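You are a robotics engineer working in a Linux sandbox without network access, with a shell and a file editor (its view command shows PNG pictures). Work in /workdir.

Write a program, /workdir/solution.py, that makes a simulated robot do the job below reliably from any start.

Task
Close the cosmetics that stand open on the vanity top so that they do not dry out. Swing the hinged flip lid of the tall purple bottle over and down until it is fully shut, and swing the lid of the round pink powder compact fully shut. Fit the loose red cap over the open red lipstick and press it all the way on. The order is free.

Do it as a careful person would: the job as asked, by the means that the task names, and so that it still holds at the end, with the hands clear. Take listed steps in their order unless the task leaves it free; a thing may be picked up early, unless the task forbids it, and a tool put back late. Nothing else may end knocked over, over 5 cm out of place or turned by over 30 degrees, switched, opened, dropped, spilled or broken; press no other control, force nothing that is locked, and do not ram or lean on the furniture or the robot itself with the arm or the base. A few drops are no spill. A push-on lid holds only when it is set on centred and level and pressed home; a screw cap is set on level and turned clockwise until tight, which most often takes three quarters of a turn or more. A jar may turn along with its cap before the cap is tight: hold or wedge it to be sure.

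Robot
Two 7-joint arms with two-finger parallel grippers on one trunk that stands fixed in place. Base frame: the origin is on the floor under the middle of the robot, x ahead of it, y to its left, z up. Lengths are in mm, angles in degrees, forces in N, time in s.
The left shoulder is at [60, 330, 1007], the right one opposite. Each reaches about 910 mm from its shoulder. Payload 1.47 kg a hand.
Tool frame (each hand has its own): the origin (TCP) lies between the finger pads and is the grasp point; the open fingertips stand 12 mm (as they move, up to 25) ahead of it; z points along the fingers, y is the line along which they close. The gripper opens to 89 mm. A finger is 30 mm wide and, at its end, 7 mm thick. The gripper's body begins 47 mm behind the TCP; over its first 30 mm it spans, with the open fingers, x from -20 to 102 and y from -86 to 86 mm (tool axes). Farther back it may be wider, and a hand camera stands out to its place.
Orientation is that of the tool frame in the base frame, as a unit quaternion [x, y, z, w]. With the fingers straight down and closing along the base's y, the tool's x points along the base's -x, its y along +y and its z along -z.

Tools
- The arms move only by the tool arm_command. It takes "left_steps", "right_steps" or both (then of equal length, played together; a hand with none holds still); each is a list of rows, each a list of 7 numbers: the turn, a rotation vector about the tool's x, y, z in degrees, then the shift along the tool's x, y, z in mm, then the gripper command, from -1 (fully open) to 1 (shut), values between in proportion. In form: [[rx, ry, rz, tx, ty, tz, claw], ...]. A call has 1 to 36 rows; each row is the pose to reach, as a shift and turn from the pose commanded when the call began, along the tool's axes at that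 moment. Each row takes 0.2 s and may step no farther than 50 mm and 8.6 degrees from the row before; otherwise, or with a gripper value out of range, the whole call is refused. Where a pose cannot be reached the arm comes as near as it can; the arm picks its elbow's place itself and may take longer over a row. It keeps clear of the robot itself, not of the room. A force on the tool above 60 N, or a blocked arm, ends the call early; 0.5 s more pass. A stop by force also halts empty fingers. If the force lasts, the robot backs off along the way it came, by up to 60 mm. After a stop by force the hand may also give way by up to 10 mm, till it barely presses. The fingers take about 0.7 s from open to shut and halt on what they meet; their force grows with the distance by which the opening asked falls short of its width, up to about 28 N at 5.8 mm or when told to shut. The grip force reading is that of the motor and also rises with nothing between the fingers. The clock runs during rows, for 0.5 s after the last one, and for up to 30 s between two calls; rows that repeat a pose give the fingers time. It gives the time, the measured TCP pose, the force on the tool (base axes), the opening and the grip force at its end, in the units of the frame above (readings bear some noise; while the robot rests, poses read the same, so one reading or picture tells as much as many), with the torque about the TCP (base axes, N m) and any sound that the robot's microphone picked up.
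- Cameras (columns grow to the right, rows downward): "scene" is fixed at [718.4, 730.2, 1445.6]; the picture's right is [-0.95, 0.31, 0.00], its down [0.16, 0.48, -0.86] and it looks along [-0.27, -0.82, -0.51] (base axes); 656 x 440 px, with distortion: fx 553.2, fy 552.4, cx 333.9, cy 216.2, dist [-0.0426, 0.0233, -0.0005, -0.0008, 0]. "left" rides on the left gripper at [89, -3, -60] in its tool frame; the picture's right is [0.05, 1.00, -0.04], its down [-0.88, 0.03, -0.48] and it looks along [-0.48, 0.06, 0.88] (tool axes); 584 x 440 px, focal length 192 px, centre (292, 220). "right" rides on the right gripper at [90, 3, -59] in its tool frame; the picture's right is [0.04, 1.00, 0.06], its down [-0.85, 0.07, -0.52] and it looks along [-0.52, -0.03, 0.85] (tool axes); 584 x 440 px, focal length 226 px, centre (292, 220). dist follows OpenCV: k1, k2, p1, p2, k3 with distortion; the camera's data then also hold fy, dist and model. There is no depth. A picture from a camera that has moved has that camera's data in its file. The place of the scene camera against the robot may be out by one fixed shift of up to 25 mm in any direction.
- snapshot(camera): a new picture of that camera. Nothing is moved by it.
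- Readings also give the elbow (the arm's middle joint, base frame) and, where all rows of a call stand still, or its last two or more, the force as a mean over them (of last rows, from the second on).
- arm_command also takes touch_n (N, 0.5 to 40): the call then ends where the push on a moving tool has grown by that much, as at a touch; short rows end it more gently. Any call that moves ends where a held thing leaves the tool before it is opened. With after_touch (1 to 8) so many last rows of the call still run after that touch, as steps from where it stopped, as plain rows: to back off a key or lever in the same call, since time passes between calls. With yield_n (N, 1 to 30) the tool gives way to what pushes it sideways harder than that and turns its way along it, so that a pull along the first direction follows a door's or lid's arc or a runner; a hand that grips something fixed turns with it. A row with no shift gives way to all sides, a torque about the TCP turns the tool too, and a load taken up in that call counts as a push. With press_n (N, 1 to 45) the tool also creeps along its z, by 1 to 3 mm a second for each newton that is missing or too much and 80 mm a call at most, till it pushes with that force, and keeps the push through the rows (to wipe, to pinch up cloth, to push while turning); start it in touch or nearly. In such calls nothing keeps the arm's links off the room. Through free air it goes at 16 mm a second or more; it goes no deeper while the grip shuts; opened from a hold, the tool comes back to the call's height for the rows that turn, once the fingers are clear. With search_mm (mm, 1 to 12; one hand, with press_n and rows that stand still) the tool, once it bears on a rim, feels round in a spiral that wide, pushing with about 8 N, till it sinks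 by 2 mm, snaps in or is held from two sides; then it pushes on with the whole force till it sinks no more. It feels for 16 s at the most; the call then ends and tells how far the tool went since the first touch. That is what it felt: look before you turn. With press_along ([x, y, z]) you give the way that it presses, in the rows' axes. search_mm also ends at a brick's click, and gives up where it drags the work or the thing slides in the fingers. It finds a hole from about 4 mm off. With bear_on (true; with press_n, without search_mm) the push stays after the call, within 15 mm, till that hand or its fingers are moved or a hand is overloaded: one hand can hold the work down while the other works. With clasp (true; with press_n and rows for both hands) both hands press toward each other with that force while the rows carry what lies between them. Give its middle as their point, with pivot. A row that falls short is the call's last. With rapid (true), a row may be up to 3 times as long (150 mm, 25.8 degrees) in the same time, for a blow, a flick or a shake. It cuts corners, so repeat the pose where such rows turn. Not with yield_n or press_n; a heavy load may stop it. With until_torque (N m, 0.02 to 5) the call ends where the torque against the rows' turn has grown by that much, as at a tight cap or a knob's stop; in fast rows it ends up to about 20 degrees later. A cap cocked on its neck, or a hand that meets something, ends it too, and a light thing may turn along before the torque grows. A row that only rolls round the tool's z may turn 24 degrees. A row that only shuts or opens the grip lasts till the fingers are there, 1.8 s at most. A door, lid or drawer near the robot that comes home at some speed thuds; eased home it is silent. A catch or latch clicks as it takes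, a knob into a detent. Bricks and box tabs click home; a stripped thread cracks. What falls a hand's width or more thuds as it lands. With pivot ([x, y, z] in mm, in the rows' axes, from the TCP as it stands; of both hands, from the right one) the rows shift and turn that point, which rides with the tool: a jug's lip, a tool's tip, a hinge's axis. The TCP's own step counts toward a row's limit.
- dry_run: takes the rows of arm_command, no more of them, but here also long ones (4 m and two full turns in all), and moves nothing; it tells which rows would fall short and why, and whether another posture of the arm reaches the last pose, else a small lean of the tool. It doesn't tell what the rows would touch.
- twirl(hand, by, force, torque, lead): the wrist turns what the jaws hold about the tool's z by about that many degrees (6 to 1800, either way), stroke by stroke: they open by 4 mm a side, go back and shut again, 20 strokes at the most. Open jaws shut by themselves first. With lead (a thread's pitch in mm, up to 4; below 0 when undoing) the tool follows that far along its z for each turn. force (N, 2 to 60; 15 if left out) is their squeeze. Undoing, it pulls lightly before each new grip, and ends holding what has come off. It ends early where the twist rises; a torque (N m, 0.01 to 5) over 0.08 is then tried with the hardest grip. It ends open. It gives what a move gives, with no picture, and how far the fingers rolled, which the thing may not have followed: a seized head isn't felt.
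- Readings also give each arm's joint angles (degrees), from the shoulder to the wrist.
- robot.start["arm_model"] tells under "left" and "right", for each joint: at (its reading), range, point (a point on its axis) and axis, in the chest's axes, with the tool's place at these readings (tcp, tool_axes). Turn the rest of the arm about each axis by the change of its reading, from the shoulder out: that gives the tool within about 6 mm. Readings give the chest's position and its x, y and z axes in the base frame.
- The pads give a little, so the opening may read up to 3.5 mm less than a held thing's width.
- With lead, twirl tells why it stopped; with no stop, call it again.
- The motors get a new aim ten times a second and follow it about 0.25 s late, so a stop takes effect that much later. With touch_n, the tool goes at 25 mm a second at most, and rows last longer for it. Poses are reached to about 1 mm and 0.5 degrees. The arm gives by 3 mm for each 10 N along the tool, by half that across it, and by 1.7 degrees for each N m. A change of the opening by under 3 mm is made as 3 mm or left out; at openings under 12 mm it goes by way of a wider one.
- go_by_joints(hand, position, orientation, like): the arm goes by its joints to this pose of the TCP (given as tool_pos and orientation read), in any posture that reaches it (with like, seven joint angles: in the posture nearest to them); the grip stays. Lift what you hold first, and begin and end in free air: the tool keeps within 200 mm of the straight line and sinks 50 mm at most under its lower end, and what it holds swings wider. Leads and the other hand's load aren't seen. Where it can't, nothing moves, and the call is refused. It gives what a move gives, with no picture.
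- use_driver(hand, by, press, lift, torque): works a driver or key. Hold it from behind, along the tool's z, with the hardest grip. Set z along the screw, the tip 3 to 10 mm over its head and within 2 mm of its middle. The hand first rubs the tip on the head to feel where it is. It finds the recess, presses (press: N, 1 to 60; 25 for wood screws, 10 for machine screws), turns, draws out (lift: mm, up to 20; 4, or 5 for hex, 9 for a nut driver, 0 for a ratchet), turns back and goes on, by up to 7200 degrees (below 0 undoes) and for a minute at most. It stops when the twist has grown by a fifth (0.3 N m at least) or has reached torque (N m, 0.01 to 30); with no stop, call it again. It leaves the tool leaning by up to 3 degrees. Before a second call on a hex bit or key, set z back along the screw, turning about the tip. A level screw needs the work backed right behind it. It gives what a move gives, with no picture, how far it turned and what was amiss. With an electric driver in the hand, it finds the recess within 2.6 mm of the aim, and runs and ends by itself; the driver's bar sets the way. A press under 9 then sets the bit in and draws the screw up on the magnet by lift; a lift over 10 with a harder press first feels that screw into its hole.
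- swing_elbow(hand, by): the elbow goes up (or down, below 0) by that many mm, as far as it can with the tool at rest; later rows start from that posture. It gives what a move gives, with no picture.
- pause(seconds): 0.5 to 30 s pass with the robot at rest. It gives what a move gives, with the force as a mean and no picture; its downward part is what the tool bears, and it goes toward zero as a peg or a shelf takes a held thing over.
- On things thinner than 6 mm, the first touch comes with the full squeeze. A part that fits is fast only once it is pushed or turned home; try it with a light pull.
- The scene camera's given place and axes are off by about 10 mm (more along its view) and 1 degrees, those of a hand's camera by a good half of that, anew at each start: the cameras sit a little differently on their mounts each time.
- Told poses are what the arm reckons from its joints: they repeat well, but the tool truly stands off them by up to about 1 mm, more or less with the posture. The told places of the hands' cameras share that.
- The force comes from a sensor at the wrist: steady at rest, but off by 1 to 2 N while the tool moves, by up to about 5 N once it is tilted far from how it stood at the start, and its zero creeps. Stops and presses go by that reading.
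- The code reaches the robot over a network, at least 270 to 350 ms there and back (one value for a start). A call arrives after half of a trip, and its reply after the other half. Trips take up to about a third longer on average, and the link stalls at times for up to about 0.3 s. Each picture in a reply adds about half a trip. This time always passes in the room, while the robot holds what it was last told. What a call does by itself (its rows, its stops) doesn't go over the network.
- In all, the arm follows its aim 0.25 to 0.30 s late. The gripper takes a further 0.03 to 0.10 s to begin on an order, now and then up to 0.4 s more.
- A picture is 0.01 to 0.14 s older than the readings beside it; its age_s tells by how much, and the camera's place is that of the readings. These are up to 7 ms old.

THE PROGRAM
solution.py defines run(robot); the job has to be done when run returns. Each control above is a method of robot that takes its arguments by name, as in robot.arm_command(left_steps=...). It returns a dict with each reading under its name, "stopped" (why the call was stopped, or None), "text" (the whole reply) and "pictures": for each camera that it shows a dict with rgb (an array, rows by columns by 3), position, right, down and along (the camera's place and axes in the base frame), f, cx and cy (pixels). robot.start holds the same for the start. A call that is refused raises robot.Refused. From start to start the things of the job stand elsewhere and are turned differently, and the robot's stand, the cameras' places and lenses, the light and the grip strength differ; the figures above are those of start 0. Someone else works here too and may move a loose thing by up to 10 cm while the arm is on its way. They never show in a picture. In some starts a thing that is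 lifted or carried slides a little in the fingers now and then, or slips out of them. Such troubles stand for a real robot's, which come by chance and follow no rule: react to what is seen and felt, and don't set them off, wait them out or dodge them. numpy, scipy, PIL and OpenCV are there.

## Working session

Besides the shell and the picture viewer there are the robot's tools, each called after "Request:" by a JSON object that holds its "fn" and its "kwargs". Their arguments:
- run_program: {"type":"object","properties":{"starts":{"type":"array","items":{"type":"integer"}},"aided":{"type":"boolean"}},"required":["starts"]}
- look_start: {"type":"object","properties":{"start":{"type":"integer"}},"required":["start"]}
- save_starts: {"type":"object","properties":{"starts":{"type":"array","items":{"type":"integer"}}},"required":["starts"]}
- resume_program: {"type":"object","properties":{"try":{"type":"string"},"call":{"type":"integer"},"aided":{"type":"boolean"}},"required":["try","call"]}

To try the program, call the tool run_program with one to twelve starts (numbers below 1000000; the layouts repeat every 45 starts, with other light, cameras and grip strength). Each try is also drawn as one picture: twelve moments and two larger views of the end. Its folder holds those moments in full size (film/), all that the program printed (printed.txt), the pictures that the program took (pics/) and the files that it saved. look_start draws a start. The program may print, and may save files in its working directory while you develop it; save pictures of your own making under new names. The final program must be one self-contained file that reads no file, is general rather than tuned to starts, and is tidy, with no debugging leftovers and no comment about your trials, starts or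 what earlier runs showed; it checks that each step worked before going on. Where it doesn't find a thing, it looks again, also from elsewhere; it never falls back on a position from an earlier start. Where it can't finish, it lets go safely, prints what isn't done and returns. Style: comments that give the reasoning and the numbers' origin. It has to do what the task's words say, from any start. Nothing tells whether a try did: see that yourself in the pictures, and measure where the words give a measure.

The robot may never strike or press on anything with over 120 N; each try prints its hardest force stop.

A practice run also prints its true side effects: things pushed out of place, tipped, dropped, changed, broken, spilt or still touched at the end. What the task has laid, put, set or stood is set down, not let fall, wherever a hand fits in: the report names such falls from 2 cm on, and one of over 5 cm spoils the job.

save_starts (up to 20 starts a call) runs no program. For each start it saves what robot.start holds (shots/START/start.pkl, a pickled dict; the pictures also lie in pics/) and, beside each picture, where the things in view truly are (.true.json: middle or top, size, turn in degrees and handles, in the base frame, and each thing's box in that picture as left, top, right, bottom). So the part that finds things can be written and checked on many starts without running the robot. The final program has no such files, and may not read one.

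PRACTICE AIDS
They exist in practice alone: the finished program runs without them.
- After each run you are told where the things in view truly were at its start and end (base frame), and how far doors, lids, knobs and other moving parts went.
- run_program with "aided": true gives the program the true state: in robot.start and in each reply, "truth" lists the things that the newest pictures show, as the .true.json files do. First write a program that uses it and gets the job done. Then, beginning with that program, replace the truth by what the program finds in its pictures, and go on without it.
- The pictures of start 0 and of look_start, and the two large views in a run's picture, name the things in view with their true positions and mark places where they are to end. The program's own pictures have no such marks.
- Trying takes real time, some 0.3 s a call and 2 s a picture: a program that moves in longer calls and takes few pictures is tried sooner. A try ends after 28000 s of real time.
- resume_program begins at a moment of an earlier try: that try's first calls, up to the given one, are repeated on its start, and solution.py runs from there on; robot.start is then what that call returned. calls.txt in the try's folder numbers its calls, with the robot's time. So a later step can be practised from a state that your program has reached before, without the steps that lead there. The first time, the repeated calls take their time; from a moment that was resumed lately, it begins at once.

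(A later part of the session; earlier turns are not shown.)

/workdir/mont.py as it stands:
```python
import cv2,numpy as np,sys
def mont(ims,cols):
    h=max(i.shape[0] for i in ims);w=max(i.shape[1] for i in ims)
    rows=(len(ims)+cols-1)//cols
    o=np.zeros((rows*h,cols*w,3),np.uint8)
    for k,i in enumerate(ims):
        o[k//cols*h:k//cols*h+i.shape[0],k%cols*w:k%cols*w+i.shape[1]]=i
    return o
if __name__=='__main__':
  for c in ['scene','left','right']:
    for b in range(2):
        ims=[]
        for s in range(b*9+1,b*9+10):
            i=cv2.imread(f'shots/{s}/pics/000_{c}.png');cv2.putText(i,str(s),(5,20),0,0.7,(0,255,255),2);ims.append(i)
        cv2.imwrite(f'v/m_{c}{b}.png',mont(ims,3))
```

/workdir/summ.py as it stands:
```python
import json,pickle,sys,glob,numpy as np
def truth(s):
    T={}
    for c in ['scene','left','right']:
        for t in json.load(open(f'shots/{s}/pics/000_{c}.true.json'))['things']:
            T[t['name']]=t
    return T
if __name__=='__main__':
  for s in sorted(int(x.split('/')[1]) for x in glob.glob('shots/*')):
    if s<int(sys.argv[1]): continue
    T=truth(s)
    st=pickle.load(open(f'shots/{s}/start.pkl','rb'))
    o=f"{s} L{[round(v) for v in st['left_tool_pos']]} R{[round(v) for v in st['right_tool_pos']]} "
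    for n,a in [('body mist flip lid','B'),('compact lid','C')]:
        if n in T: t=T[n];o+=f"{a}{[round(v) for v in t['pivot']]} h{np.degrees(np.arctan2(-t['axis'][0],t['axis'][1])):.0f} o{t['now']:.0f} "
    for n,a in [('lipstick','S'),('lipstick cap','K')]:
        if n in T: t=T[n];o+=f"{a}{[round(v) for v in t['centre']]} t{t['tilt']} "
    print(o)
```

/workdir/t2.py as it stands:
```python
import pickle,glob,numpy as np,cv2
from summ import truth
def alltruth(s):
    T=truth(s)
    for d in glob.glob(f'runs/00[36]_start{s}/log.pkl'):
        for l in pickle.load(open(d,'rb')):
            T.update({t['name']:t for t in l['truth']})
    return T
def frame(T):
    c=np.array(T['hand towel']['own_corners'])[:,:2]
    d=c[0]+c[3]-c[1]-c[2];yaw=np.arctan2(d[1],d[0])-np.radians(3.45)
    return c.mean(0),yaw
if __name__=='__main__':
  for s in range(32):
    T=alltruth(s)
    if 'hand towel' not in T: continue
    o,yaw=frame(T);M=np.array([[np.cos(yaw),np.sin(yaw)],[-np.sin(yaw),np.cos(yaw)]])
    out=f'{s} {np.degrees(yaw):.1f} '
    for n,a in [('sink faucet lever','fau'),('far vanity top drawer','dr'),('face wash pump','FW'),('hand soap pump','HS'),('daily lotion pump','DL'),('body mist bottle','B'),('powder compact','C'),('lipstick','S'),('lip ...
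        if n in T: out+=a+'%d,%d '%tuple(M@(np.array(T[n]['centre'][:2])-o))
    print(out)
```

View /workdir/v/log.png

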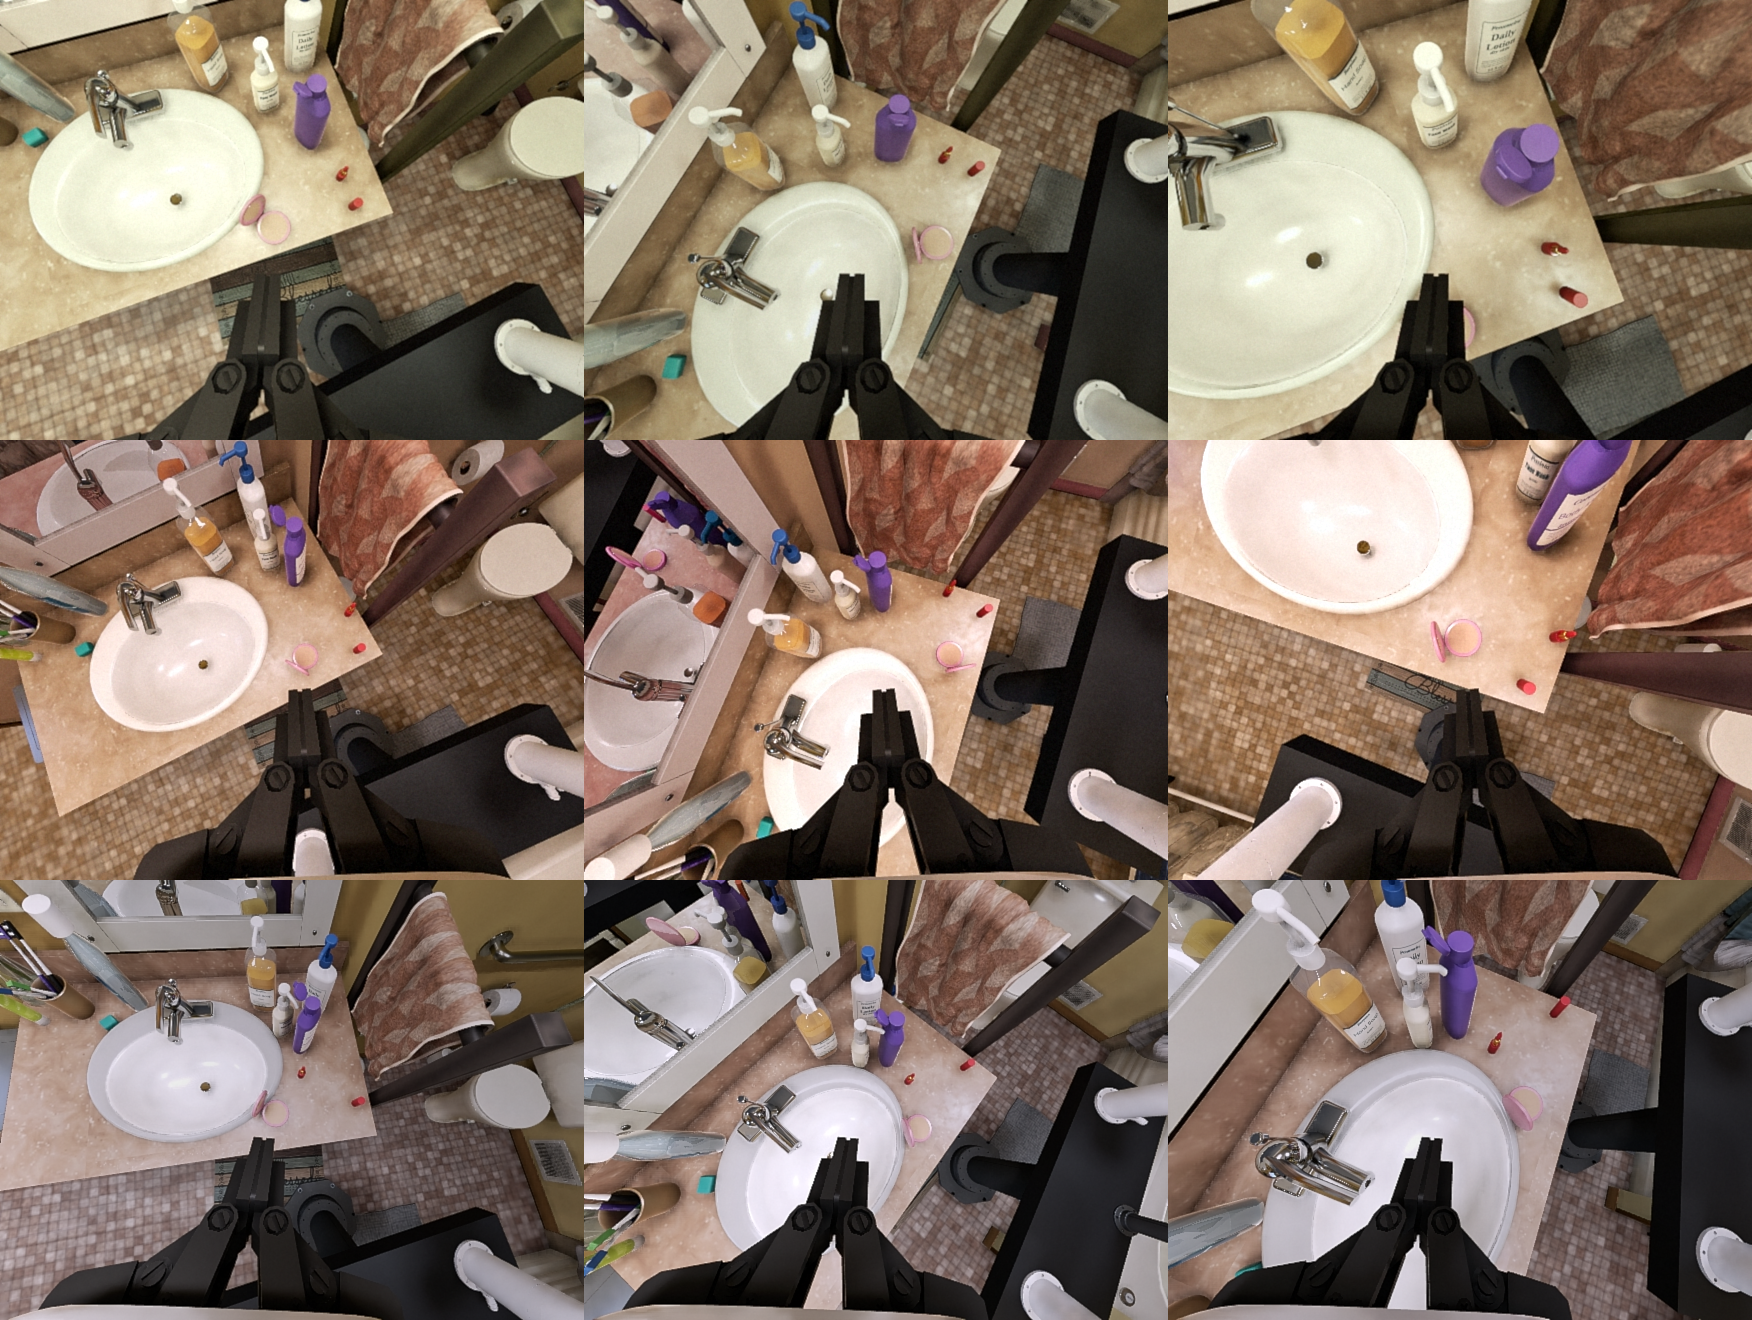

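```bash
cd /workdir; cat > t3.py <<'E'
import pickle,glob,numpy as np,cv2,time,itertools,sys
from scipy.spatial.transform import Rotation as Rot
from scipy.optimize import least_squares
sift=cv2.SIFT_create(1500,contrastThreshold=0.015)
def prep(l):
    c=l['pic'];g=cv2.cvtColor(c['rgb'],cv2.COLOR_RGB2GRAY)
    k,d=sift.detectAndCompute(g,None)
    p=np.array([x.pt for x in k])-0.25
    d=np.sqrt(d/d.sum(1,keepdims=True))
    A=np.column_stack([c['right'],c['down'],c['along']]);A=Rot.from_matrix(A).as_matrix()
    return dict(p=p,d=d,A=A,o=c['position'],r=np.c_[(p-[c['cx'],c['cy']])/c['f'],np.ones(len(p))],f=c['f'])
def res(x,V,M,full):
    D=Rot.from_rotvec(np.radians(x[:3])).as_matrix();out=[]
    A=[v['A']@D for v in V];O=[v['o']+v['A']@x[3:6] for v in V]
    if full:
        A=[Rot.from_rotvec(np.radians(x[10+6*i:13+6*i])).as_matrix()@a for i,a in enumerate(A)];O=[o+x[13+6*i:16+6*i] for i,o in enumerate(O)]
    def ry(r):
        r=r.copy();r[:,:2]=(r[:,:2]-x[7:9]/V[0]['f'])*(1+x[6]/100+x[9]/100*(r[:,:2]**2).sum(1,keepdims=True));return r
    for i,j,a,b in M:
        ra=ry(a)@A[i].T;rb=ry(b)@A[j].T;t=O[j]-O[i]
        na=np.cross(t,ra);nb=np.cross(t,rb)
        out.append((na*rb).sum(1)/np.sqrt(((na@A[j])[:,:2]**2).sum(1)+((nb@A[i])[:,:2]**2).sum(1))*V[0]['f'])
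    return np.concatenate(out)
for d in ['runs/003_start6']+sorted(glob.glob('runs/006*')):
    if d.endswith(('t8','t12')):continue
    L=[l for l in pickle.load(open(d+'/log.pkl','rb')) if l['cam']=='left'];t0=time.time()
    V=[prep(l) for l in L];M=[]
    for i,j in itertools.combinations(range(len(V)),2):
        S=V[i]['d']@V[j]['d'].T;b=S.argmax(1);s=np.sort(S,1)[:,-2:];dd=np.sqrt(np.maximum(2-2*s,0))
        ok=(dd[:,1]<0.8*dd[:,0])&(S.argmax(0)[b]==np.arange(len(b)))
        m=(i,j,V[i]['r'][ok],V[j]['r'][b[ok]])
        k=(abs(res(np.zeros(10),V,[m],0))<6)&(np.linalg.norm(m[2]-m[3],axis=1)>0.02)
        M.append((i,j,m[2][k],m[3][k]))
    print(d,sum(len(m[2]) for m in M),round(time.time()-t0,1),np.std([l['R'].T@(l['pic']['position']-l['p']) for l in L],0).round(2))
    for full,intr in [(0,0),(0,1),(1,1)]:
        sg=np.array([1,1,1,8,8,8]+([2,2,2,2] if intr else [1e-4]*4)+([.1,.1,.1,.7,.7,.7]*len(V) if full else []))
        r=least_squares(lambda x:np.r_[res(x*sg,V,M,full)/0.3,x*.5],np.zeros(len(sg)),loss='cauchy')
        x=r.x*sg;C=np.sqrt(np.diag(np.linalg.inv(r.jac.T@r.jac)))*sg
        print('  ',x[:10].round(2),np.median(abs(res(x,V,M,full))).round(3),C[3:6].round(2), x[10:].reshape(-1,2,3).std((0,2)).round(2) if full else '')
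E
python3 t3.py | sed 's/  */ /g'
```

```text
runs/003_start6 3855 0.9 [0.27 0.33 0.36]
 [-0.23 0.17 0.1 -0.67 -0.02 -8.62 -0. -0. -0. -0. ] 0.142 [0.44 0.14 0.12] 
 [-0.17 0.15 0.07 -1.28 -0.12 -8.58 -0.04 -0.2 -0.36 0.04] 0.143 [0.46 0.14 0.2 ] 
 [-0.16 0.18 0.02 -2.2 -0.04 -9.15 -0.5 -0.69 -0.46 -0.16] 0.123 [4.68 2.02 2.36] [0.04 0.18]
runs/006_start0 2109 0.5 [0.7 0.58 0.4 ]
 [ 0.11 0.44 0.78 1.96 2.92 -2.07 -0. -0. -0. -0. ] 0.143 [0.15 0.14 0.45] 
 [ 0.16 0.31 0.76 1.88 2.94 -2.34 -0.03 -0.57 -0.3 -0.02] 0.127 [0.16 0.16 0.57] 
 [ 0.18 0.35 0.83 1.85 2.73 -3.27 -0.08 -0.47 -0.45 -0.13] 0.121 [1.53 1.53 6.43] [0.02 0.15]
runs/006_start1 2151 0.5 [0.37 0.4 0.28]
 [-0.19 0.12 -0.61 3.29 -7.19 -2.06 0. -0. -0. -0. ] 0.145 [0.14 0.13 0.49] 
 [-0.18 0.05 -0.66 2.99 -7.1 -2.01 0.14 -0.46 -0.09 -0.06] 0.134 [0.16 0.15 0.61] 
 [-0.12 0.04 -0.59 3.01 -7.44 -2.18 -0.24 -0.59 -0.39 0.09] 0.117 [1.51 1.36 6.42] [0.02 0.14]
runs/006_start13 1591 0.5 [0.55 0.3 0.5 ]
 [-0.53 -0.45 -0.53 2.68 1.91 0.19 0. -0. -0. -0. ] 0.125 [0.17 0.18 0.5 ] 
 [-0.51 -0.53 -0.54 2.13 1.66 -0.16 0.04 -0.5 -0.27 0.02] 0.094 [0.19 0.19 0.7 ] 
 [-0.47 -0.53 -0.49 2.03 1.14 -0.28 -0.28 -0.6 -0.54 -0.02] 0.085 [1.48 1.58 6.29] [0.02 0.16]
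runs/006_start2 1304 0.5 [0.29 0.52 0.22]
 [ 0.05 -0.33 0.29 2.64 0.12 4.74 -0. -0. -0. -0. ] 0.176 [0.26 0.2 0.59] 
 [ 0. -0.51 0.27 1.57 0.22 1.57 -0.19 -0.96 0.23 -0.16] 0.148 [0.28 0.23 0.77] 
 [ 0.07 -0.45 0.3 3.13 -0.22 6.07 -0.2 -0.59 -0.47 -0.02] 0.125 [1.81 1.41 6.88] [0.04 0.4 ]
runs/006_start20 1964 0.5 [0.21 0.17 0.2 ]
 [-0.16 0.32 0. -3.15 2.44 -0.57 -0. -0. -0. -0. ] 0.144 [0.19 0.16 0.47] 
 [-0.1 0.18 -0. -3.66 2. -2.14 -0.19 -0.69 -0.45 -0.02] 0.115 [0.2 0.17 0.62] 
 [-0.05 0.14 0.04 -4.11 1.44 -0.77 -0.75 -0.97 -0.74 -0.11] 0.097 [1.61 1.56 6.44] [0.02 0.2 ]
runs/006_start26 1539 0.4 [0.41 0.09 0.34]
 [-0.25 -0.19 -0.14 2.2 -4.59 8.22 0. -0. -0. -0. ] 0.165 [0.31 0.24 0.73] 
 [-0.1 -0.33 -0.11 -1.01 -5.35 1.89 -0.65 -1.41 -0.8 -0.04] 0.125 [0.32 0.24 1.05] 
 [-0.18 -0.22 -0.11 0.64 -4.34 3.34 0.02 -0.4 -0.18 -0.07] 0.093 [1.88 1.37 6.64] [0.05 0.27]
runs/006_start31 1941 0.5 [0.16 0.23 0.15]
 [-0.61 -0.39 0.8 -4.7 -3.63 -1.29 -0. -0. -0. -0. ] 0.184 [0.17 0.17 0.54] 
 [-0.48 -0.44 0.8 -5.52 -4.39 -3.24 -0.43 -0.52 -0.94 0.04] 0.156 [0.22 0.2 0.75] 
 [-0.51 -0.42 0.77 -4.5 -3.65 -1.29 -0.15 -0.32 -0.62 -0. ] 0.107 [1.68 1.41 6.41] [0.02 0.23]
runs/006_start4 1527 0.5 [0.69 0.99 0.21]
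 [-0.16 0.07 -0.34 4.99 2.7 -1.09 0. -0. -0. -0. ] 0.186 [0.29 0.29 0.78] 
 [-0.09 -0.08 -0.38 3.38 2.22 -3.78 -0.2 -0.99 -0.51 -0.11] 0.157 [0.34 0.32 0.95] 
 [-0.12 -0.14 -0.39 4.17 2.07 -2.69 -0.82 -1.43 0.01 0.08] 0.132 [2.31 1.7 7.05] [0.03 0.64]
runs/006_start5 1830 0.5 [0.37 0.34 0.26]
 [-0.39 -0.25 0.07 -2.79 2.58 8.81 0. -0. -0. -0. ] 0.143 [0.17 0.18 0.49] 
 [-0.36 -0.3 0.02 -3.14 2.37 8.49 0.07 -0.35 -0.3 -0.06] 0.129 [0.2 0.19 0.62] 
 [-0.31 -0.3 0.07 -3.09 1.99 7.04 -0.1 -0.49 -0.6 -0.05] 0.105 [1.7 1.63 6.66] [0.02 0.23]
runs/006_start9 1581 0.4 [0.3 0.31 0.55]
 [-0.68 0.1 0.54 3.76 1.18 -0.77 0. -0. -0. 0. ] 0.119 [0.17 0.16 0.48] 
 [-0.58 0.04 0.5 3.75 0.83 1.11 0.18 -0.29 -0.62 0.17] 0.106 [0.23 0.17 0.72] 
 [-0.55 0.02 0.54 1.93 0.39 -3.9 -0.1 -0.63 -0.55 0.04] 0.082 [1.58 1.45 6.65] [0.03 0.29]
```

```bash
cd /workdir
ls . dev runs
cat > t4.py <<'E'
import pickle,numpy as np,cv2
from t2 import alltruth,frame
from mont import mont
def proj(c,X):
    d=X-c['position'];z=np.maximum(d@c['along'],1e-3);x=d@c['right']/z;y=d@c['down']/z
    if 'dist' in c:
        r=x*x+y*y;k=1+c['dist'][0]*r+c['dist'][1]*r*r;x,y=x*k,y*k
    return np.stack([c['cx']-.5+c['f']*x,c['cy']-.5+c.get('fy',c['f'])*y],-1)
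def toW(T):
    o,yaw=frame(T);M=np.array([[np.cos(yaw),np.sin(yaw),0],[-np.sin(yaw),np.cos(yaw),0],[0,0,1]])
    return lambda X:np.asarray(X,float)@M+[*o,T['lipstick']['foot_top_z'][0]]
if __name__=='__main__':
    xs=np.arange(350,-350,-1.5);ys=np.arange(1150,-150,-1.5)
    G=np.stack(np.meshgrid(xs,ys,[0],indexing='ij'),-1)[:,:,0];A=[]
    for s in [0,1,2,4,5,9,13,20,26,31]:
        W=toW(alltruth(s))
        for l in pickle.load(open(f'runs/006_start{s}/log.pkl','rb'))[:2]:
            uv=proj(l['pic'],W(G)).astype('f4')
            A.append(cv2.remap(l['pic']['rgb'].astype('f4'),uv,None,1,borderValue=(np.nan,)*3))
    im=np.nan_to_num(np.nanmedian(A,0)).astype('u1')[...,::-1].copy()
    for x in range(-300,301,100): r=int((350-x)/1.5);cv2.line(im,(0,r),(900,r),(255,0,0));cv2.putText(im,str(x),(0,r),0,.4,(0,255,255))
    for y in range(-100,1101,100): r=int((1150-y)/1.5);cv2.line(im,(r,0),(r,900),(255,0,0));cv2.putText(im,str(y),(r,10),0,.4,(0,255,255))
    cv2.imwrite('v/top.png',cv2.resize(im,None,fx=1.5,fy=1.5))
E
python3 t4.py 2>/dev/null
```

```text
.:
dev
mont.py
pics
pr.sh
runs
shots
showlog.py
solution.py
start0
summ.py
t1.py
t2.py
t3.py
v
z.py

dev:
base.py
e1.py
e2.py
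e3.py
e4.py

runs:
003_start6
004_start6
005_start6
006_start0
006_start1
006_start12
006_start13
006_start2
006_start20
006_start26
006_start31
006_start4
006_start5
006_start8
006_start9
```

View /workdir/v/top.png

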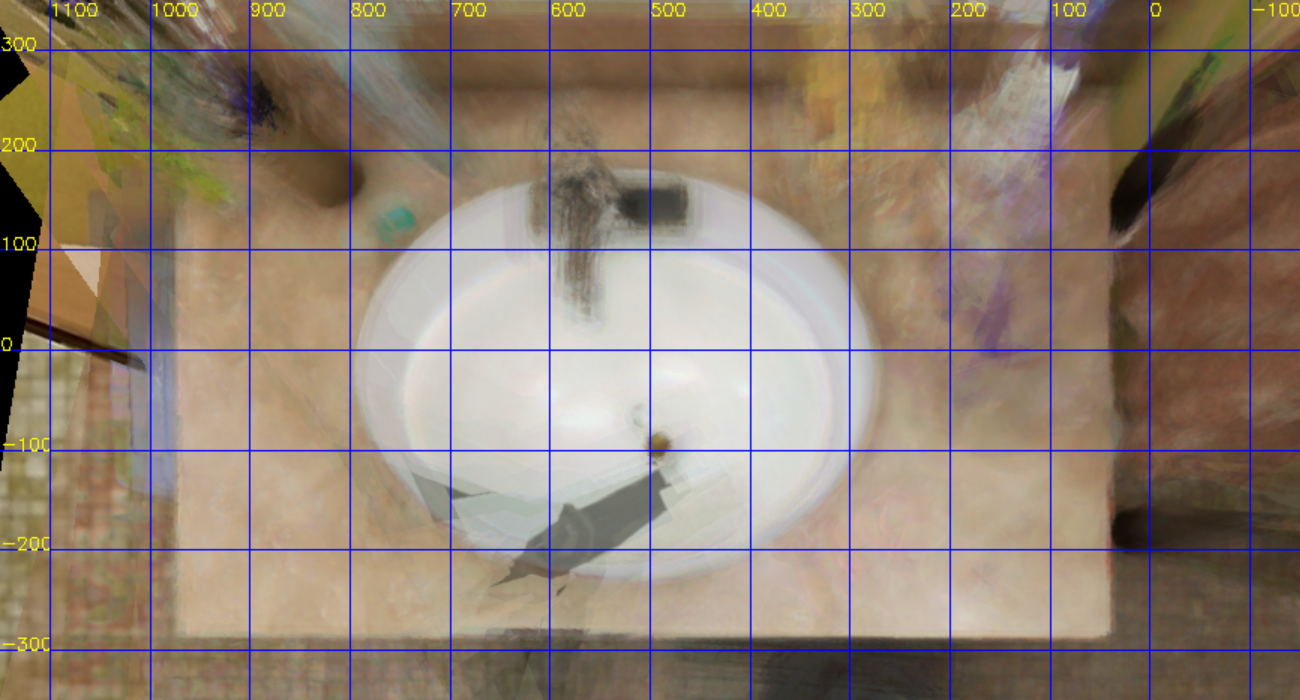

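```bash
cd /workdir
cat > t5.py <<'E'
import pickle,numpy as np,cv2,itertools
from t2 import alltruth
from t4 import proj,toW
from mont import mont
from scipy.spatial.transform import Rotation as Rot
def box(im,c,F,b,k,off=(0,0),col=(0,255,0)):
    P=np.array(list(itertools.product(b[0:2],b[2:4],b[4:6])),float);uv=(proj(c,F(P))-off+.5)*k
    for i in range(8):
        for j in (1,2,4):
            if not i&j: cv2.line(im,tuple(np.clip(uv[i],-1e5,1e5).astype(int)),tuple(np.clip(uv[i|j],-1e5,1e5).astype(int)),col,1,cv2.LINE_AA)
ims=[]
RACK=[(-199,-161,-19,19,0,335),(161,199,-19,19,0,335),(-135,135,-22,22,-10,290)]
for s,k in [(13,0),(13,1),(2,0)]:
    c=pickle.load(open(f'runs/006_start{s}/log.pkl','rb'))[k]['pic'];im=cv2.resize(c['rgb'][:250,300:,::-1],None,fx=2,fy=2)
    for b in RACK: box(im,c,toW(alltruth(s)),b,2,(300,0))
    ims.append(im)
def hand(w): return [(-15,15,w/2,w/2+7,-14,24 if w<50 else 12),(-15,15,-w/2,-w/2-7,-14,24 if w<50 else 12),(-20,20,-52,52,-77,-47),(-37,37,-45,45,-150,-110),(82,112,-14,14,-88,-58),(-70,-30,-20,20,-115,-75)]
L=pickle.load(open('runs/004_start6/log.pkl','rb'))
C=[(L[2]['pic'],L[2]['p'],L[2]['R'],0)]
for s in [9,4]:
    st=pickle.load(open(f'shots/{s}/start.pkl','rb'));C.append((st['pictures']['scene'],np.array(st['left_tool_pos']),Rot.from_quat(st['left_orientation']).as_matrix(),88))
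for c,p,R,w in C:
    F=lambda X:X@R.T+p
    ctr=F(np.array([20,0,-70.]));u=proj(c,ctr).astype(int);h=int(125*c['f']/((ctr-c['position'])@c['along']));k=568/2/h
    im=cv2.copyMakeBorder(c['rgb'][...,::-1],300,300,300,300,0)[u[1]+300-h:u[1]+300+h,u[0]+300-h:u[0]+300+h];im=cv2.resize((255*(im/255)**.7).astype('u1'),(568,568),interpolation=2)
    for b in hand(w): box(im,c,F,b,k,u-h)
    ims.append(im)
cv2.imwrite('v/log.png',mont(ims,3))
E
python3 t5.py
```

```text
(no output)
```

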